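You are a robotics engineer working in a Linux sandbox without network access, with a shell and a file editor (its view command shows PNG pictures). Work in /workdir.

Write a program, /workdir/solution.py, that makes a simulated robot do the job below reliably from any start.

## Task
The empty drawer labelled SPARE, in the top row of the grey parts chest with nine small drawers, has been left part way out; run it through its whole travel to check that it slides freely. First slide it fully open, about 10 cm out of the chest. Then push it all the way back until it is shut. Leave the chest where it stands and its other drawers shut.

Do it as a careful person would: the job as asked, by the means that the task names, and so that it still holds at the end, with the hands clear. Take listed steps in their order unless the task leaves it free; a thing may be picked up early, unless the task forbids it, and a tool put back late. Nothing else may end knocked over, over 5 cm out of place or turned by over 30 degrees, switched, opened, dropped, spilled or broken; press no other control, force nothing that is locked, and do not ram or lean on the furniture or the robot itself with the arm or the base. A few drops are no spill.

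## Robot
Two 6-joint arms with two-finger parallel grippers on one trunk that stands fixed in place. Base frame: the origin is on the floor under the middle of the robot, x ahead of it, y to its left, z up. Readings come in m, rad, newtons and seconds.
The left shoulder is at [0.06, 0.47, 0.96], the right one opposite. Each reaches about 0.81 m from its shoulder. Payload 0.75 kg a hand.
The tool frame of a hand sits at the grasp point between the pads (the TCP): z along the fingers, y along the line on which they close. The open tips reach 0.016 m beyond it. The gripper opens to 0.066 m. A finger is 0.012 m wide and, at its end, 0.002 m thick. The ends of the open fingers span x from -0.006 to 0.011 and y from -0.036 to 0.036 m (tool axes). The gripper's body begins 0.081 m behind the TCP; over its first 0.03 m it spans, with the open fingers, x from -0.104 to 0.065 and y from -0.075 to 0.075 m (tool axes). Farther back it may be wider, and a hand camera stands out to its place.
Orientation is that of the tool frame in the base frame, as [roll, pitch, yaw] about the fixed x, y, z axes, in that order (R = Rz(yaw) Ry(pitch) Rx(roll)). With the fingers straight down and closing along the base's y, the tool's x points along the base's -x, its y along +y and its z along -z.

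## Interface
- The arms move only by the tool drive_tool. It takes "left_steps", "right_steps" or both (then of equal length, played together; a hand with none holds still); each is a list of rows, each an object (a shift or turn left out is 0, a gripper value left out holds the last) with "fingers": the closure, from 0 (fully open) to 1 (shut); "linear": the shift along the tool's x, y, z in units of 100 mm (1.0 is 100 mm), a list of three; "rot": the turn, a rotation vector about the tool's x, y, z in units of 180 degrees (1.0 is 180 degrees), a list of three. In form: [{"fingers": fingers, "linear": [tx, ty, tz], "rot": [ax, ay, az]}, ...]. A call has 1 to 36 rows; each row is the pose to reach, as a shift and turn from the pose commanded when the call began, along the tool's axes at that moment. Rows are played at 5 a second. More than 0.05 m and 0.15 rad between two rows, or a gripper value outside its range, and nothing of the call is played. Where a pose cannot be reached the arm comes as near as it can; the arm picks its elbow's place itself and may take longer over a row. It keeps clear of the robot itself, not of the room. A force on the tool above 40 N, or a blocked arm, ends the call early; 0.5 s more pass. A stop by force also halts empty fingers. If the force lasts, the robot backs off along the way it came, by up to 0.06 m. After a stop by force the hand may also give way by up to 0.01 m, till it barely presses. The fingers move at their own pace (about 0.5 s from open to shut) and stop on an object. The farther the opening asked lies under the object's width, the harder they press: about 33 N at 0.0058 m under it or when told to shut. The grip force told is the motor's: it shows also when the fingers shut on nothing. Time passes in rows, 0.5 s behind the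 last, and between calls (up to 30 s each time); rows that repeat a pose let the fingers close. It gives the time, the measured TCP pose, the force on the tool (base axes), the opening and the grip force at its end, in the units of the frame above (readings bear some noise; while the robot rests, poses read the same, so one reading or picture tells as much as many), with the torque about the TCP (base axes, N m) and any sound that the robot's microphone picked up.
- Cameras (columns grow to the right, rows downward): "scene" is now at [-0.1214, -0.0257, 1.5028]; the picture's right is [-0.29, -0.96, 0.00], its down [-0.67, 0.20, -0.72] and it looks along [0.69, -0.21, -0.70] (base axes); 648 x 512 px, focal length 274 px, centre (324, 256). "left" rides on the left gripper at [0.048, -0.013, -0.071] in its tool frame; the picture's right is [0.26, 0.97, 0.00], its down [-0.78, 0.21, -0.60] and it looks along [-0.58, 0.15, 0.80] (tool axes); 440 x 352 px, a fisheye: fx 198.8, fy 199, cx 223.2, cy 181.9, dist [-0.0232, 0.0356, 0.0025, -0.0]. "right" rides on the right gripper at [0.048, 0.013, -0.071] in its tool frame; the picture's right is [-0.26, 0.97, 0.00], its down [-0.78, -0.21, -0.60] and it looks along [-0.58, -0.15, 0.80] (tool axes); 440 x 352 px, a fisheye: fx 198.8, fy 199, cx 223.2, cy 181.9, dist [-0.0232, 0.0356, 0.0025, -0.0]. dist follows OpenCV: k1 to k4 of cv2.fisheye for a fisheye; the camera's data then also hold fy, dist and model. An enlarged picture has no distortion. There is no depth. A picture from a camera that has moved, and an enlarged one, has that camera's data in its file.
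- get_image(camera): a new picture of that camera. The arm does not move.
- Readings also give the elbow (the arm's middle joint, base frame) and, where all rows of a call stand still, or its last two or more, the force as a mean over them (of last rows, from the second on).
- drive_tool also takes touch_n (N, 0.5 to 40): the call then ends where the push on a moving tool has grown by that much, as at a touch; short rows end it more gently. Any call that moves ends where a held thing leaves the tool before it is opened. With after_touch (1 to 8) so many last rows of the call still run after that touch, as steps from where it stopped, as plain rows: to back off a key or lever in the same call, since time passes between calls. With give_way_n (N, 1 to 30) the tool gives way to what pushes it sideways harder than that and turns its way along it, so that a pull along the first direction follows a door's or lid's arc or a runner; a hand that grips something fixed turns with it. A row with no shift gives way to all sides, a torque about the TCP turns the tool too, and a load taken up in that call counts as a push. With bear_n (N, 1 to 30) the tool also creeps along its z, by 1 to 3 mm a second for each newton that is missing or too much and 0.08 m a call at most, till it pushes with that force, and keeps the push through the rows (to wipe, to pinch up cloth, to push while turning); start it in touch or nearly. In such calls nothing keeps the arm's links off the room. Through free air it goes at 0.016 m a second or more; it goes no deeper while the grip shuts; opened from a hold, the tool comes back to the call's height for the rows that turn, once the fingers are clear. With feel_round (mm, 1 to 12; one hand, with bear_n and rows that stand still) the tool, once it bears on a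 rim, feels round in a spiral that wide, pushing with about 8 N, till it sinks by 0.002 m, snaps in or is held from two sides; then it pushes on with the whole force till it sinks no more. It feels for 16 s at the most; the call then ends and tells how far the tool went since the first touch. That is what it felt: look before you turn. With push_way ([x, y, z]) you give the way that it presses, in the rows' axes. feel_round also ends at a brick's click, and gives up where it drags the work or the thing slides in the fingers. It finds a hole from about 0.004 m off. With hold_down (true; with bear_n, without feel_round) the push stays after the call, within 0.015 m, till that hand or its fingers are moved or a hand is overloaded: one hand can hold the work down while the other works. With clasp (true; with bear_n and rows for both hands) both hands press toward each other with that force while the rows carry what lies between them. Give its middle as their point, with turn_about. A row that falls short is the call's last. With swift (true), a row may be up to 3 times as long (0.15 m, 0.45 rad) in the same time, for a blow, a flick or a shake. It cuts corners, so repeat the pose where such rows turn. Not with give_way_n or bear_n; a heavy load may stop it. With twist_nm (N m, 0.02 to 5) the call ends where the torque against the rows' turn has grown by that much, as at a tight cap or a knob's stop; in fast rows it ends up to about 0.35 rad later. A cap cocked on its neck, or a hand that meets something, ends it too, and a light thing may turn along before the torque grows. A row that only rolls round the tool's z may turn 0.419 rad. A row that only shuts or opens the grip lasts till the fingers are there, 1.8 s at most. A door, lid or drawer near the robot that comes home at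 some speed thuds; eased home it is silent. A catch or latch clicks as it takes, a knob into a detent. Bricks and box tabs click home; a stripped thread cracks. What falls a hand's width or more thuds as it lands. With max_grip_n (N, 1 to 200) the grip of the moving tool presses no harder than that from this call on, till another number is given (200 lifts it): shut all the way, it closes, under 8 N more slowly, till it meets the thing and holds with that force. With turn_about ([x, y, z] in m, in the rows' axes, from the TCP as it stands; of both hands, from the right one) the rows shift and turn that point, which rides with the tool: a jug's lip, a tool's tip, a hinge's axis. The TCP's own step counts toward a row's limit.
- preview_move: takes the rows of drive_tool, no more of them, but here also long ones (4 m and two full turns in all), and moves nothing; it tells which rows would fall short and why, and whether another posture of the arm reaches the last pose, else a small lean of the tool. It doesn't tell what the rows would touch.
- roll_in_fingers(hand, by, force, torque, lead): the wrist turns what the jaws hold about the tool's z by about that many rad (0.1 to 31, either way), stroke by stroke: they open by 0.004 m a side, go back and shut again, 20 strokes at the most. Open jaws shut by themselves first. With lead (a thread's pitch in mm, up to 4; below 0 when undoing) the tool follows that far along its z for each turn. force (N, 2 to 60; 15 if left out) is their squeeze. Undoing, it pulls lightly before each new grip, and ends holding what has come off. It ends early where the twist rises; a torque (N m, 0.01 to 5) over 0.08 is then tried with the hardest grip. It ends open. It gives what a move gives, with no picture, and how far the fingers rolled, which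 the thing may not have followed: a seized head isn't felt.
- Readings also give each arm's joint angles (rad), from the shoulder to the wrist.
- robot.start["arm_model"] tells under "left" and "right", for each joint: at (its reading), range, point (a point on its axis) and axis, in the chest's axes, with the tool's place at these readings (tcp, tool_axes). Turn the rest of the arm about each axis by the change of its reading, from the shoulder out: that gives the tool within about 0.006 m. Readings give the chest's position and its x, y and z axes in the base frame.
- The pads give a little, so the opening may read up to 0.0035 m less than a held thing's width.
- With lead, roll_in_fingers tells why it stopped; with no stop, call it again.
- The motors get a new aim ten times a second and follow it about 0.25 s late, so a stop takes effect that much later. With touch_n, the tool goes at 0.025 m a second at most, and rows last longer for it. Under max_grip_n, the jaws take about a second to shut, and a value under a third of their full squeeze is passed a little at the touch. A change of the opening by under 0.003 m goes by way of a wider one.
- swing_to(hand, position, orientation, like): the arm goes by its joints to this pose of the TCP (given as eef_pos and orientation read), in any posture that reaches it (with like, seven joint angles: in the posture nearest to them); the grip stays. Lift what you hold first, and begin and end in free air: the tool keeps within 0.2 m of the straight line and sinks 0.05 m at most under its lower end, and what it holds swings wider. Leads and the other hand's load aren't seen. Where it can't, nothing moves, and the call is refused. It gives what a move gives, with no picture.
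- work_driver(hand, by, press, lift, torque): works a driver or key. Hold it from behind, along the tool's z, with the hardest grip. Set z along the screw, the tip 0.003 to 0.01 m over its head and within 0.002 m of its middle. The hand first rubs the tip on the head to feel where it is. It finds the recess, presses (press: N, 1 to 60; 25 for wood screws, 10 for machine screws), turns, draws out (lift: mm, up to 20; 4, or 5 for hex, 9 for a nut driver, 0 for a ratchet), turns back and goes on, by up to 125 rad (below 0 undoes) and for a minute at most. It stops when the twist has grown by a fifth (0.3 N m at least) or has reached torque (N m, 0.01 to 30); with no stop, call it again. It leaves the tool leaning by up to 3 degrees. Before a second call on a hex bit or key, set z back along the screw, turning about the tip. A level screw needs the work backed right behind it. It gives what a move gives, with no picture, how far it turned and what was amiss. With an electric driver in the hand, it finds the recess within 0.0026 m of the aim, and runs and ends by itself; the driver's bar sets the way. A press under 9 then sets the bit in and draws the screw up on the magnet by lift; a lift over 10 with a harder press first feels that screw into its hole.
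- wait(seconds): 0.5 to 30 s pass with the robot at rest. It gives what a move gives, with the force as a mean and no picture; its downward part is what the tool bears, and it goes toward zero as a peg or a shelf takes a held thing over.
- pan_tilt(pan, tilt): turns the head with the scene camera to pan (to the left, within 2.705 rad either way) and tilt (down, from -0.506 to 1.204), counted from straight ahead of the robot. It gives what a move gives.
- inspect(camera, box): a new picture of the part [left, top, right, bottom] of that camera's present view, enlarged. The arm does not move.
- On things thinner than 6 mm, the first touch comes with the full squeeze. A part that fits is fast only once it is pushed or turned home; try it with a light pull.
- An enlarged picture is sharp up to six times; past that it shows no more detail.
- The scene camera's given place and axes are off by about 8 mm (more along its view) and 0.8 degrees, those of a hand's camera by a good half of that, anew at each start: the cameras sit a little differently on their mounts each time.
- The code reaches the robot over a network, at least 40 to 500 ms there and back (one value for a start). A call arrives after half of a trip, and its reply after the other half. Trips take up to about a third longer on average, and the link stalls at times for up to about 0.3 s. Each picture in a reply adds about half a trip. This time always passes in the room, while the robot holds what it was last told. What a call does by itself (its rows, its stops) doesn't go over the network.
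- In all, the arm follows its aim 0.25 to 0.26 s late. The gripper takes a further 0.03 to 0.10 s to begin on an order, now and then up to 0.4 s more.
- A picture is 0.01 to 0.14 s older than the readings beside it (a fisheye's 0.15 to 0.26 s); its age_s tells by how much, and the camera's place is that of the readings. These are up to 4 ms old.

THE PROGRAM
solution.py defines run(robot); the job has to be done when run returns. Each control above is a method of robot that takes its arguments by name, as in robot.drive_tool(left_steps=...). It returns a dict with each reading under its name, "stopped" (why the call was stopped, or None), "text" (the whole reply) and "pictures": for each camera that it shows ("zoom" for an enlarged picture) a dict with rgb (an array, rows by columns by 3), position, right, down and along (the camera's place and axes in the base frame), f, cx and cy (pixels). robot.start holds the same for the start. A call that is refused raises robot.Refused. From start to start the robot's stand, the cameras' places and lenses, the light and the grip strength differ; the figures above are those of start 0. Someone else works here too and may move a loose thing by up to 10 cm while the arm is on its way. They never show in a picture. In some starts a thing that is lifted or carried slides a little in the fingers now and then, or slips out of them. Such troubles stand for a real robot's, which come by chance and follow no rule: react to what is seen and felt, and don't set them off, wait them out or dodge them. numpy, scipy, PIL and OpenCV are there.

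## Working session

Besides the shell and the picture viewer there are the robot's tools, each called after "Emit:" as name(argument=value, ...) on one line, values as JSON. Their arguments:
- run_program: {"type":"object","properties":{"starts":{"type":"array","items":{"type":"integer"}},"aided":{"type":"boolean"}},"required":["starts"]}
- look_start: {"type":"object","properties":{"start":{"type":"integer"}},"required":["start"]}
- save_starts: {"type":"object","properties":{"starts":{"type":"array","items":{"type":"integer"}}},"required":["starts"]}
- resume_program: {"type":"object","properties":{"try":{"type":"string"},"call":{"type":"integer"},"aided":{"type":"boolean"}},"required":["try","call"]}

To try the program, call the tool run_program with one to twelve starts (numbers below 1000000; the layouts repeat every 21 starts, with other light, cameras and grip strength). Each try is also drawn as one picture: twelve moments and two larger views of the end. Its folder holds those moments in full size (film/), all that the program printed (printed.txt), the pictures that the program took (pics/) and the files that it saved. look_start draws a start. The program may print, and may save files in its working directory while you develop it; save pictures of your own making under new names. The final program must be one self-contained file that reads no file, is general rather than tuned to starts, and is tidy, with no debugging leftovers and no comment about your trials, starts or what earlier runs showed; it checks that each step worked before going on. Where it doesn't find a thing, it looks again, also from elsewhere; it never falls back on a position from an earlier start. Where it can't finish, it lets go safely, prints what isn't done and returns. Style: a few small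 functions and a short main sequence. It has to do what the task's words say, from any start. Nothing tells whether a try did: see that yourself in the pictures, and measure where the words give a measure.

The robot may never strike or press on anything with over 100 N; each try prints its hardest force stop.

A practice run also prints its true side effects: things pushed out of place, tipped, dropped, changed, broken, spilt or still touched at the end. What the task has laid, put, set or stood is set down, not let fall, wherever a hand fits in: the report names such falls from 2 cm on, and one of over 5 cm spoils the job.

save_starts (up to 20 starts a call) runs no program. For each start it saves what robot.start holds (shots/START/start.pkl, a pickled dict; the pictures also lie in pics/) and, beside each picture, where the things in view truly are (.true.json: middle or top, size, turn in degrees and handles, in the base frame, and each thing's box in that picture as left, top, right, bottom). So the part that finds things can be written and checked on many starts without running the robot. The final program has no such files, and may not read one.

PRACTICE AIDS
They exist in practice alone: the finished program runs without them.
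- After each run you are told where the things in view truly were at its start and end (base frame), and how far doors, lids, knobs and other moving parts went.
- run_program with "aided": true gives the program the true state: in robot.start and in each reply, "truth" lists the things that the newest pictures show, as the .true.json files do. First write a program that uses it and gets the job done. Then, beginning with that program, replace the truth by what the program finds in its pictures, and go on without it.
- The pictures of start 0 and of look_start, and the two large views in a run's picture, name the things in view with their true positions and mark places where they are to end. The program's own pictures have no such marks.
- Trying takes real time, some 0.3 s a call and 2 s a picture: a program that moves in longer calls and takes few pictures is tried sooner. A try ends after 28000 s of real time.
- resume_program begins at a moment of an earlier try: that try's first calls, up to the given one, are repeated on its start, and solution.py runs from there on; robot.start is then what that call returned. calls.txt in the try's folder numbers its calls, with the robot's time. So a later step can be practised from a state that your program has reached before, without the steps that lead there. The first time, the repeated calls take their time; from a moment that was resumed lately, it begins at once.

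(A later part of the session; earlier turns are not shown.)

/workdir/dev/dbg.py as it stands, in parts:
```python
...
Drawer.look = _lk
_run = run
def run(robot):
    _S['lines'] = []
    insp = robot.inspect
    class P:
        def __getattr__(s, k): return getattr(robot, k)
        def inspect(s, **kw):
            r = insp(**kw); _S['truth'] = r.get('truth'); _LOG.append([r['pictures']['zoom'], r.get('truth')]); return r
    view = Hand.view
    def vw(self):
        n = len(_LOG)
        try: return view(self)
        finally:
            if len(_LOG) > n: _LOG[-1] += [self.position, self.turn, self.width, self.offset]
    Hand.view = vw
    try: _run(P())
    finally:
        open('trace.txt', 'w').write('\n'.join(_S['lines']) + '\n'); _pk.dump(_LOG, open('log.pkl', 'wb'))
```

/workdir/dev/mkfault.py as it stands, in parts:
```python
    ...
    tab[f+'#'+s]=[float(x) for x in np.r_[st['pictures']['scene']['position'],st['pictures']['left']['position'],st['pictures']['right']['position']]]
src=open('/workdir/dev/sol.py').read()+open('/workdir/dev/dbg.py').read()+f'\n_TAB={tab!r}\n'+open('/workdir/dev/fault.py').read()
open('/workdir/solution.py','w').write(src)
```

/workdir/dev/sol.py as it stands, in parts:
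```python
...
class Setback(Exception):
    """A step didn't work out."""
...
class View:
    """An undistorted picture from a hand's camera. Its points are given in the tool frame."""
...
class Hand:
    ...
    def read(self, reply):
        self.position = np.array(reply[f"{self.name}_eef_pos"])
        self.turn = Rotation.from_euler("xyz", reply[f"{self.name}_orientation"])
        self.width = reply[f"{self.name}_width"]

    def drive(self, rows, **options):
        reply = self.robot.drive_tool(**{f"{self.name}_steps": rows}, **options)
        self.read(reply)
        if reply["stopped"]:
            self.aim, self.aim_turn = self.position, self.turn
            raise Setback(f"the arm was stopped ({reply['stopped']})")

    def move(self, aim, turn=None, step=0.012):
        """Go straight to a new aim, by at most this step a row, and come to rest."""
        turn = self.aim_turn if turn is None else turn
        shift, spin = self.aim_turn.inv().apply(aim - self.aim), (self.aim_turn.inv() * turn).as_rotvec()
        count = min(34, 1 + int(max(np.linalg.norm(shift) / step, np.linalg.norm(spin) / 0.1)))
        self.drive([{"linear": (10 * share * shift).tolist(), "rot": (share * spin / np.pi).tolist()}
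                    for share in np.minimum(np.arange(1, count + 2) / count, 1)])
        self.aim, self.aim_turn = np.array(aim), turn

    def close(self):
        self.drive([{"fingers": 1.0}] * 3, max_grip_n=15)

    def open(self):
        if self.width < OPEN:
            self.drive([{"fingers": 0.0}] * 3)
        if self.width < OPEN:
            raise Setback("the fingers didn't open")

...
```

Emit:
run_program(starts=[15,21,19,24,16,20,18], aided=true)

```text
start 15: the program ran to its end; ended at 134 s after 79 calls; force stops 0; side effects: none; picture: runs/009_start15/film.png
truly, at the start (base frame, m): spare drawer middle [0.59, -0.005, 0.913], slid to 0.035 (shut 0.0, open 0.105); capacitors drawer middle [0.625, 0.185, 0.913], slid to 0.0 (shut 0.0, open 0.105); cells drawer middle [0.625, 0.09, 0.913], slid to 0.0 (shut 0.0, open 0.105); fuses drawer middle [0.625, 0.185, 0.857], slid to 0.0 (shut 0.0, open 0.105); resistors drawer middle [0.625, 0.09, 0.857], slid to 0.0 (shut 0.0, open 0.105); parts chest middle [0.63, 0.09, 0.866], turned -90.0 degrees; diodes drawer middle [0.625, -0.005, 0.857], slid to 0.0 (shut 0.0, open 0.105); screws drawer middle [0.625, 0.185, 0.801], slid to 0.0 (shut 0.0, open 0.105); nuts drawer middle [0.625, 0.09, 0.801], slid to 0.0 (shut 0.0, open 0.105); sleeves drawer middle [0.625, -0.005, 0.801], slid to -0.0 (shut 0.0, open 0.105)
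truly, at the end (base frame, m): spare drawer middle [0.626, -0.005, 0.913], slid to -0.0 (shut 0.0, open 0.105); cells drawer middle [0.625, 0.09, 0.913], slid to 0.0 (shut 0.0, open 0.105); diodes drawer middle [0.626, -0.005, 0.857], slid to 0.0 (shut 0.0, open 0.105); resistors drawer middle [0.625, 0.09, 0.857], slid to 0.0 (shut 0.0, open 0.105); parts chest middle [0.63, 0.09, 0.866], turned -90.0 degrees; sleeves drawer middle [0.626, -0.005, 0.801], slid to 0.0 (shut 0.0, open 0.105)
truly, parts that move: spare drawer slides from 0 (shut) to 105 (open) mm: 35 at the start, -0 to 105 on the way, -0 at the end; capacitors drawer slides from 0 (shut) to 105 (open) mm: 0 at the start, 0 to 0 on the way, 0 at the end; cells drawer slides from 0 (shut) to 105 (open) mm: 0 at the start, 0 to 0 on the way, 0 at the end; fuses drawer slides from 0 (shut) to 105 (open) mm: 0 at the start, 0 to 0 on the way, 0 at the end; resistors drawer slides from 0 (shut) to 105 (open) mm: 0 at the start, 0 to 0 on the way, 0 at the end; diodes drawer slides from 0 (shut) to 105 (open) mm: 0 at the start, 0 to 0 on the way, 0 at the end; screws drawer slides from 0 (shut) to 105 (open) mm: 0 at the start, 0 to 0 on the way, 0 at the end; nuts drawer slides from 0 (shut) to 105 (open) mm: 0 at the start, 0 to 0 on the way, 0 at the end
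FAULT right#15
Looking from elsewhere: the chest isn't in view.
The drawer is at its stop, 105 mm out.
Looking from elsewhere: the chest isn't in view.
Done: the drawer was slid fully open and is shut again.

start 21: the program ran to its end; ended at 117 s after 83 calls; force stops 0; side effects: none; picture: runs/009_start21/film.png
truly, at the start (base frame, m): spare drawer middle [0.54, -0.005, 0.913], slid to 0.035 (shut 0.0, open 0.105); cells drawer middle [0.575, 0.09, 0.913], slid to 0.0 (shut 0.0, open 0.105); capacitors drawer middle [0.575, 0.185, 0.913], slid to 0.0 (shut 0.0, open 0.105); resistors drawer middle [0.575, 0.09, 0.857], slid to 0.0 (shut 0.0, open 0.105); fuses drawer middle [0.575, 0.185, 0.857], slid to 0.0 (shut 0.0, open 0.105); parts chest middle [0.58, 0.09, 0.866], turned -90.0 degrees; diodes drawer middle [0.575, -0.005, 0.857], slid to 0.0 (shut 0.0, open 0.105); nuts drawer middle [0.575, 0.09, 0.801], slid to 0.0 (shut 0.0, open 0.105); screws drawer middle [0.575, 0.185, 0.801], slid to 0.0 (shut 0.0, open 0.105); sleeves drawer middle [0.575, -0.005, 0.801], slid to -0.0 (shut 0.0, open 0.105); right bench drawer middle [0.581, 0.125, 0.666], slid to 0.0 (shut 0.0, open 0.3)
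truly, at the end (base frame, m): spare drawer middle [0.575, -0.005, 0.913], slid to -0.0 (shut 0.0, open 0.105); cells drawer middle [0.575, 0.091, 0.913], slid to 0.0 (shut 0.0, open 0.105); diodes drawer middle [0.575, -0.005, 0.857], slid to 0.0 (shut 0.0, open 0.105); resistors drawer middle [0.575, 0.091, 0.857], slid to 0.0 (shut 0.0, open 0.105); parts chest middle [0.58, 0.091, 0.866], turned -90.0 degrees; sleeves drawer middle [0.575, -0.005, 0.801], slid to 0.0 (shut 0.0, open 0.105); capacitors drawer middle [0.575, 0.186, 0.913], slid to 0.0 (shut 0.0, open 0.105); nuts drawer middle [0.575, 0.091, 0.801], slid to 0.0 (shut 0.0, open 0.105); fuses drawer middle [0.575, 0.186, 0.857], slid to 0.0 (shut 0.0, open 0.105)
truly, parts that move: spare drawer slides from 0 (shut) to 105 (open) mm: 35 at the start, -0 to 105 on the way, -0 at the end; cells drawer slides from 0 (shut) to 105 (open) mm: 0 at the start, 0 to 0 on the way, 0 at the end; capacitors drawer slides from 0 (shut) to 105 (open) mm: 0 at the start, 0 to 0 on the way, 0 at the end; resistors drawer slides from 0 (shut) to 105 (open) mm: 0 at the start, 0 to 0 on the way, 0 at the end; fuses drawer slides from 0 (shut) to 105 (open) mm: 0 at the start, 0 to 0 on the way, 0 at the end; diodes drawer slides from 0 (shut) to 105 (open) mm: 0 at the start, 0 to 0 on the way, 0 at the end; nuts drawer slides from 0 (shut) to 105 (open) mm: 0 at the start, 0 to 0 on the way, 0 at the end; screws drawer slides from 0 (shut) to 105 (open) mm: 0 at the start, 0 to 0 on the way, 0 at the end
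FAULT right#21
Looking from elsewhere: the chest isn't in view.
Looking from elsewhere: the chest isn't in view.
Looking from elsewhere: the chest isn't in view.
The drawer is at its stop, 104 mm out.
Looking from elsewhere: the chest isn't in view.
Done: the drawer was slid fully open and is shut again.

start 19: the program ran to its end; ended at 124 s after 105 calls; force stops 0; side effects: none; picture: runs/009_start19/film.png
truly, at the start (base frame, m): spare drawer middle [0.59, -0.005, 0.913], slid to 0.035 (shut 0.0, open 0.105); cells drawer middle [0.625, 0.09, 0.913], slid to 0.0 (shut 0.0, open 0.105); capacitors drawer middle [0.625, 0.185, 0.913], slid to 0.0 (shut 0.0, open 0.105); resistors drawer middle [0.625, 0.09, 0.857], slid to 0.0 (shut 0.0, open 0.105); fuses drawer middle [0.625, 0.185, 0.857], slid to 0.0 (shut 0.0, open 0.105); parts chest middle [0.63, 0.09, 0.866], turned -90.0 degrees; diodes drawer middle [0.625, -0.005, 0.857], slid to 0.0 (shut 0.0, open 0.105); nuts drawer middle [0.625, 0.09, 0.801], slid to 0.0 (shut 0.0, open 0.105); screws drawer middle [0.625, 0.185, 0.801], slid to 0.0 (shut 0.0, open 0.105); sleeves drawer middle [0.625, -0.005, 0.801], slid to -0.0 (shut 0.0, open 0.105)
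truly, at the end (base frame, m): spare drawer middle [0.625, -0.006, 0.913], slid to -0.0 (shut 0.0, open 0.105); cells drawer middle [0.625, 0.09, 0.913], slid to 0.0 (shut 0.0, open 0.105); capacitors drawer middle [0.625, 0.185, 0.913], slid to 0.0 (shut 0.0, open 0.105); resistors drawer middle [0.625, 0.09, 0.857], slid to 0.0 (shut 0.0, open 0.105); fuses drawer middle [0.625, 0.185, 0.857], slid to 0.0 (shut 0.0, open 0.105); parts chest middle [0.63, 0.09, 0.866], turned -90.0 degrees; diodes drawer middle [0.625, -0.006, 0.857], slid to 0.0 (shut 0.0, open 0.105); nuts drawer middle [0.625, 0.09, 0.801], slid to 0.0 (shut 0.0, open 0.105); screws drawer middle [0.625, 0.185, 0.801], slid to 0.0 (shut 0.0, open 0.105); sleeves drawer middle [0.625, -0.006, 0.801], slid to 0.0 (shut 0.0, open 0.105)
truly, parts that move: spare drawer slides from 0 (shut) to 105 (open) mm: 35 at the start, -0 to 105 on the way, -0 at the end; cells drawer slides from 0 (shut) to 105 (open) mm: 0 at the start, 0 to 0 on the way, 0 at the end; capacitors drawer slides from 0 (shut) to 105 (open) mm: 0 at the start, 0 to 0 on the way, 0 at the end; resistors drawer slides from 0 (shut) to 105 (open) mm: 0 at the start, 0 to 0 on the way, 0 at the end; fuses drawer slides from 0 (shut) to 105 (open) mm: 0 at the start, 0 to 0 on the way, 0 at the end; diodes drawer slides from 0 (shut) to 105 (open) mm: 0 at the start, 0 to 0 on the way, 0 at the end; nuts drawer slides from 0 (shut) to 105 (open) mm: 0 at the start, 0 to 0 on the way, 0 at the end; screws drawer slides from 0 (shut) to 105 (open) mm: 0 at the start, 0 to 0 on the way, 0 at the end
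FAULT regrasp#19
The drawer is at its stop, 105 mm out.
Setback: injected.
Done: the drawer was slid fully open and is shut again.

start 24: the program ran to its end; ended at 117 s after 97 calls; force stops 0; side effects: none; picture: runs/009_start24/film.png
truly, at the start (base frame, m): spare drawer middle [0.54, -0.005, 0.913], slid to 0.035 (shut 0.0, open 0.105); capacitors drawer middle [0.575, 0.185, 0.913], slid to 0.0 (shut 0.0, open 0.105); cells drawer middle [0.575, 0.09, 0.913], slid to 0.0 (shut 0.0, open 0.105); fuses drawer middle [0.575, 0.185, 0.857], slid to 0.0 (shut 0.0, open 0.105); resistors drawer middle [0.575, 0.09, 0.857], slid to 0.0 (shut 0.0, open 0.105); parts chest middle [0.58, 0.09, 0.866], turned -90.0 degrees; screws drawer middle [0.575, 0.185, 0.801], slid to 0.0 (shut 0.0, open 0.105); nuts drawer middle [0.575, 0.09, 0.801], slid to 0.0 (shut 0.0, open 0.105); diodes drawer middle [0.575, -0.005, 0.857], slid to 0.0 (shut 0.0, open 0.105); sleeves drawer middle [0.575, -0.005, 0.801], slid to -0.0 (shut 0.0, open 0.105); right bench drawer middle [0.581, 0.125, 0.666], slid to 0.0 (shut 0.0, open 0.3)
truly, at the end (base frame, m): spare drawer middle [0.575, -0.006, 0.913], slid to -0.0 (shut 0.0, open 0.105); cells drawer middle [0.575, 0.089, 0.913], slid to 0.0 (shut 0.0, open 0.105); capacitors drawer middle [0.574, 0.184, 0.913], slid to 0.0001 (shut 0.0, open 0.105); resistors drawer middle [0.575, 0.089, 0.857], slid to 0.0 (shut 0.0, open 0.105); fuses drawer middle [0.574, 0.184, 0.857], slid to 0.0001 (shut 0.0, open 0.105); parts chest middle [0.58, 0.089, 0.866], turned -90.0 degrees; diodes drawer middle [0.575, -0.006, 0.857], slid to 0.0 (shut 0.0, open 0.105); nuts drawer middle [0.575, 0.089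, 0.801], slid to 0.0 (shut 0.0, open 0.105); screws drawer middle [0.574, 0.184, 0.801], slid to 0.0 (shut 0.0, open 0.105); sleeves drawer middle [0.575, -0.006, 0.801], slid to 0.0 (shut 0.0, open 0.105)
truly, parts that move: spare drawer slides from 0 (shut) to 105 (open) mm: 35 at the start, -0 to 105 on the way, -0 at the end; capacitors drawer slides from 0 (shut) to 105 (open) mm: 0 at the start, 0 to 0.1 on the way, 0.1 at the end; cells drawer slides from 0 (shut) to 105 (open) mm: 0 at the start, 0 to 0 on the way, 0 at the end; fuses drawer slides from 0 (shut) to 105 (open) mm: 0 at the start, 0 to 0.1 on the way, 0.1 at the end; resistors drawer slides from 0 (shut) to 105 (open) mm: 0 at the start, 0 to 0 on the way, 0 at the end; screws drawer slides from 0 (shut) to 105 (open) mm: 0 at the start, 0 to 0 on the way, 0 at the end; nuts drawer slides from 0 (shut) to 105 (open) mm: 0 at the start, 0 to 0 on the way, 0 at the end; diodes drawer slides from 0 (shut) to 105 (open) mm: 0 at the start, 0 to 0 on the way, 0 at the end
FAULT regrasp#24
The drawer is at its stop, 105 mm out.
Setback: injected.
Done: the drawer was slid fully open and is shut again.

start 16: the program ran to its end; ended at 144 s after 96 calls; force stops 0; side effects: none; picture: runs/009_start16/film.png
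truly, at the start (base frame, m): spare drawer middle [0.59, 0.045, 0.913], slid to 0.035 (shut 0.0, open 0.105); cells drawer middle [0.625, 0.14, 0.913], slid to 0.0 (shut 0.0, open 0.105); capacitors drawer middle [0.625, 0.235, 0.913], slid to 0.0 (shut 0.0, open 0.105); resistors drawer middle [0.625, 0.14, 0.857], slid to 0.0 (shut 0.0, open 0.105); parts chest middle [0.63, 0.14, 0.866], turned -90.0 degrees; fuses drawer middle [0.625, 0.235, 0.857], slid to 0.0 (shut 0.0, open 0.105); diodes drawer middle [0.625, 0.045, 0.857], slid to 0.0 (shut 0.0, open 0.105); nuts drawer middle [0.625, 0.14, 0.801], slid to 0.0 (shut 0.0, open 0.105); screws drawer middle [0.625, 0.235, 0.801], slid to 0.0 (shut 0.0, open 0.105); sleeves drawer middle [0.625, 0.045, 0.801], slid to -0.0 (shut 0.0, open 0.105)
truly, at the end (base frame, m): spare drawer middle [0.626, 0.043, 0.913], slid to -0.0 (shut 0.0, open 0.105); cells drawer middle [0.625, 0.139, 0.913], slid to 0.0 (shut 0.0, open 0.105); resistors drawer middle [0.625, 0.139, 0.857], slid to 0.0 (shut 0.0, open 0.105); diodes drawer middle [0.626, 0.043, 0.857], slid to 0.0 (shut 0.0, open 0.105); capacitors drawer middle [0.625, 0.234, 0.913], slid to 0.0 (shut 0.0, open 0.105); parts chest middle [0.63, 0.139, 0.866], turned -89.0 degrees; fuses drawer middle [0.625, 0.234, 0.857], slid to 0.0 (shut 0.0, open 0.105); nuts drawer middle [0.625, 0.139, 0.801], slid to 0.0 (shut 0.0, open 0.105); sleeves drawer middle [0.626, 0.043, 0.801], slid to 0.0 (shut 0.0, open 0.105); screws drawer middle [0.625, 0.234, 0.801], slid to 0.0 (shut 0.0, open 0.105)
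truly, parts that move: spare drawer slides from 0 (shut) to 105 (open) mm: 35 at the start, -0 to 105 on the way, -0 at the end; cells drawer slides from 0 (shut) to 105 (open) mm: 0 at the start, 0 to 0 on the way, 0 at the end; capacitors drawer slides from 0 (shut) to 105 (open) mm: 0 at the start, 0 to 0 on the way, 0 at the end; resistors drawer slides from 0 (shut) to 105 (open) mm: 0 at the start, 0 to 0 on the way, 0 at the end; fuses drawer slides from 0 (shut) to 105 (open) mm: 0 at the start, 0 to 0 on the way, 0 at the end; diodes drawer slides from 0 (shut) to 105 (open) mm: 0 at the start, 0 to 0 on the way, 0 at the end; nuts drawer slides from 0 (shut) to 105 (open) mm: 0 at the start, 0 to 0 on the way, 0 at the end; screws drawer slides from 0 (shut) to 105 (open) mm: 0 at the start, 0 to 0 on the way, 0 at the end
FAULT slipout#16
Setback: the knob isn't in the fingers.
The drawer is at its stop, 104 mm out.
Done: the drawer was slid fully open and is shut again.

start 20: the program ran to its end; ended at 111 s after 92 calls; force stops 0; side effects: none; picture: runs/009_start20/film.png
truly, at the start (base frame, m): spare drawer middle [0.59, -0.005, 0.913], slid to 0.035 (shut 0.0, open 0.105); capacitors drawer middle [0.625, 0.185, 0.913], slid to 0.0 (shut 0.0, open 0.105); cells drawer middle [0.625, 0.09, 0.913], slid to 0.0 (shut 0.0, open 0.105); diodes drawer middle [0.625, -0.005, 0.857], slid to 0.0 (shut 0.0, open 0.105); fuses drawer middle [0.625, 0.185, 0.857], slid to 0.0 (shut 0.0, open 0.105); resistors drawer middle [0.625, 0.09, 0.857], slid to 0.0 (shut 0.0, open 0.105); parts chest middle [0.63, 0.09, 0.866], turned -90.0 degrees; sleeves drawer middle [0.625, -0.005, 0.801], slid to -0.0 (shut 0.0, open 0.105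); screws drawer middle [0.625, 0.185, 0.801], slid to 0.0 (shut 0.0, open 0.105); nuts drawer middle [0.625, 0.09, 0.801], slid to 0.0 (shut 0.0, open 0.105)
truly, at the end (base frame, m): spare drawer middle [0.626, -0.006, 0.913], slid to -0.0 (shut 0.0, open 0.105); cells drawer middle [0.625, 0.089, 0.913], slid to 0.0 (shut 0.0, open 0.105); capacitors drawer middle [0.625, 0.184, 0.913], slid to 0.0 (shut 0.0, open 0.105); resistors drawer middle [0.625, 0.089, 0.857], slid to 0.0 (shut 0.0, open 0.105); fuses drawer middle [0.625, 0.184, 0.857], slid to 0.0 (shut 0.0, open 0.105); parts chest middle [0.63, 0.089, 0.866], turned -90.0 degrees; diodes drawer middle [0.626, -0.006, 0.857], slid to 0.0 (shut 0.0, open 0.105); nuts drawer middle [0.625, 0.089, 0.801], slid to 0.0 (shut 0.0, open 0.105); screws drawer middle [0.625, 0.184, 0.801], slid to 0.0 (shut 0.0, open 0.105); sleeves drawer middle [0.626, -0.006, 0.801], slid to 0.0 (shut 0.0, open 0.105)
truly, parts that move: spare drawer slides from 0 (shut) to 105 (open) mm: 35 at the start, -0 to 105 on the way, -0 at the end; capacitors drawer slides from 0 (shut) to 105 (open) mm: 0 at the start, 0 to 0 on the way, 0 at the end; cells drawer slides from 0 (shut) to 105 (open) mm: 0 at the start, 0 to 0 on the way, 0 at the end; diodes drawer slides from 0 (shut) to 105 (open) mm: 0 at the start, 0 to 0 on the way, 0 at the end; fuses drawer slides from 0 (shut) to 105 (open) mm: 0 at the start, 0 to 0 on the way, 0 at the end; resistors drawer slides from 0 (shut) to 105 (open) mm: 0 at the start, 0 to 0 on the way, 0 at the end; sleeves drawer slides from 0 (shut) to 105 (open) mm: -0 at the start, -0 to -0 on the way, 0 at the end; screws drawer slides from 0 (shut) to 105 (open) mm: 0 at the start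, 0 to 0 on the way, 0 at the end
FAULT nearshut#20
The drawer is at its stop, 104 mm out.
Setback: the knob isn't in the fingers.
Done: the drawer was slid fully open and is shut again.

start 18: the program ran to its end; ended at 112 s after 95 calls; force stops 0; side effects: none; picture: runs/009_start18/film.png
truly, at the start (base frame, m): spare drawer middle [0.59, 0.045, 0.913], slid to 0.035 (shut 0.0, open 0.105); diodes drawer middle [0.625, 0.045, 0.857], slid to 0.0 (shut 0.0, open 0.105); cells drawer middle [0.625, 0.14, 0.913], slid to 0.0 (shut 0.0, open 0.105); capacitors drawer middle [0.625, 0.235, 0.913], slid to 0.0 (shut 0.0, open 0.105); sleeves drawer middle [0.625, 0.045, 0.801], slid to -0.0 (shut 0.0, open 0.105); battery middle [0.634, 0.14, 0.907], turned -86.0 degrees; resistors drawer middle [0.625, 0.14, 0.857], slid to 0.0 (shut 0.0, open 0.105); parts chest middle [0.63, 0.14, 0.866], turned -90.0 degrees; fuses drawer middle [0.625, 0.235, 0.857], slid to 0.0 (shut 0.0, open 0.105); nuts drawer middle [0.625, 0.14, 0.801], slid to 0.0 (shut 0.0, open 0.105)
truly, at the end (base frame, m): spare drawer middle [0.625, 0.044, 0.913], slid to -0.0 (shut 0.0, open 0.105); cells drawer middle [0.625, 0.139, 0.913], slid to 0.0 (shut 0.0, open 0.105); battery middle [0.633, 0.139, 0.907], turned -86.0 degrees; resistors drawer middle [0.625, 0.139, 0.857], slid to 0.0 (shut 0.0, open 0.105); diodes drawer middle [0.625, 0.044, 0.857], slid to 0.0 (shut 0.0, open 0.105); capacitors drawer middle [0.624, 0.235, 0.913], slid to 0.0 (shut 0.0, open 0.105); parts chest middle [0.629, 0.139, 0.866], turned -90.0 degrees; fuses drawer middle [0.624, 0.235, 0.857], slid to 0.0 (shut 0.0, open 0.105); nuts drawer middle [0.625, 0.139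, 0.801], slid to 0.0 (shut 0.0, open 0.105); sleeves drawer middle [0.625, 0.044, 0.801], slid to 0.0 (shut 0.0, open 0.105); screws drawer middle [0.624, 0.235, 0.801], slid to 0.0 (shut 0.0, open 0.105)
truly, parts that move: spare drawer slides from 0 (shut) to 105 (open) mm: 35 at the start, -0 to 105 on the way, -0 at the end; diodes drawer slides from 0 (shut) to 105 (open) mm: 0 at the start, 0 to 0 on the way, 0 at the end; cells drawer slides from 0 (shut) to 105 (open) mm: 0 at the start, 0 to 0 on the way, 0 at the end; capacitors drawer slides from 0 (shut) to 105 (open) mm: 0 at the start, 0 to 0 on the way, 0 at the end; sleeves drawer slides from 0 (shut) to 105 (open) mm: -0 at the start, -0 to -0 on the way, 0 at the end; resistors drawer slides from 0 (shut) to 105 (open) mm: 0 at the start, 0 to 0 on the way, 0 at the end; fuses drawer slides from 0 (shut) to 105 (open) mm: 0 at the start, 0 to 0 on the way, 0 at the end; nuts drawer slides from 0 (shut) to 105 (open) mm: 0 at the start, 0 to 0 on the way, 0 at the end
FAULT stop#18
Setback: the arm was stopped (stopped in row 1 (left hand): the force on the tool changed by as much as was asked; the commanded pose now lies on the row's line, as far along as the tool got).
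The drawer is at its stop, 105 mm out.
Done: the drawer was slid fully open and is shut again.
```

```bash
cd /workdir && python3 - <<'E'
s=open('dev/sol.py').read()
a=s.index('    def drive(self, rows'); b=s.index('    def close(self)')
s=s[:a]+'''    def drive(self, rows, **options):
        """Play the rows; gives why they were stopped, if they were."""
        reply = self.robot.drive_tool(**{f"{self.name}_steps": rows}, **options)
        self.read(reply)
        return reply["stopped"]

    def move(self, aim, turn=None, step=0.012):
        """Go straight to a new aim, by at most this step a row, and come to rest."""
        start, way = self.position, aim - self.aim
        shift = self.aim_turn.inv().apply(way)
        spin = np.zeros(3) if turn is None else (self.aim_turn.inv() * turn).as_rotvec()
        count = min(34, 1 + int(max(np.linalg.norm(way) / step, np.linalg.norm(spin) / 0.1)))
        stopped = self.drive([{"linear": (10 * share * shift).tolist(), "rot": (share * spin / np.pi).tolist()}
                              for share in np.minimum(np.arange(1, count + 2) / count, 1)])
        got = np.clip((self.position - start) @ way / (way @ way + 1e-9), 0, 1) if stopped else 1.0
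        self.aim, self.aim_turn = self.aim + got * way, self.aim_turn * Rotation.from_rotvec(got * spin)
        if stopped:
            raise Setback(f"the arm was stopped ({stopped})")

'''+s[b:]
open('dev/sol.py','w').write(s)
d=open('dev/dbg.py').read()
d=d.replace("_run = run\n",'''import sys as _sys
_SUP = []
_support = View.support
def _sp(self, edges):
    r = _support(self, edges); f = _sys._getframe(1); n = f.f_code.co_name
    if n == 'chest_support': n = f.f_back.f_code.co_name
    if n == 'drawer_out': n += '/' + f.f_back.f_code.co_name + '/%.4f' % f.f_locals['out']
    _SUP.append((n, float(r[0]), int(r[1]))); return r
View.support = _sp
_run = run
''').replace("_pk.dump(_LOG, open('log.pkl', 'wb'))","_pk.dump(_LOG, open('log.pkl', 'wb')); _pk.dump(_SUP, open('sup.pkl', 'wb'))")
open('dev/dbg.py','w').write(d)
E
cat dev/sol.py dev/dbg.py > solution.py
cat > dev/rep.py <<'E'
import sys,glob,pickle,numpy as np
for d in sorted(sum((glob.glob(p) for p in sys.argv[1:]),[])):
    F=[];M=[];E=[];n=0
    for l in open(d+'/trace.txt'):
        p=l.split('|')
        if len(p)<6: continue
        F.append(np.linalg.norm([float(x) for x in p[3].split()[1:]]))
        a=p[0].split()
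        if a[1]=='H':
            M.append([float(x) for x in a[5:8]])
            if p[5].split()[0]!='None': E.append(float(a[3])-float(p[5].split()[0]))
        else: n+=1
    M=np.array(M); S=pickle.load(open(d+'/sup.pkl','rb'))
    fing=[s[1] for s in S if s[0]=='camera_offset']
    tr=[s for s in S if s[0]=='track_chest']
    fc=[s for s in S if s[0]=='find_chest']
    cells=[sorted(x[1] for x in fc[i:i+9])[2] for i in range(0,len(fc),9)]
    kl=[s[1] for s in S if s[0].startswith('drawer_out/look')]
    ks=[(round(float(s[0].split('/')[2])*1e3,1),round(s[1],2)) for s in S if s[0].startswith('drawer_out/survey')]
    print(d[5:],'n',n,'F %.0f'%max(F),'miss',np.abs(M).max(0),'err',E and '%.1f %.1f'%(min(E),max(E)),'fing %.2f'%min(fing),'trk %.2f %d'%(min(s[1] for s in tr),min(s[2] for s in tr)),'cell7',np.round(cells,2),'knob %.2f'%min(kl),ks)
E
```

```text
(no output)
```

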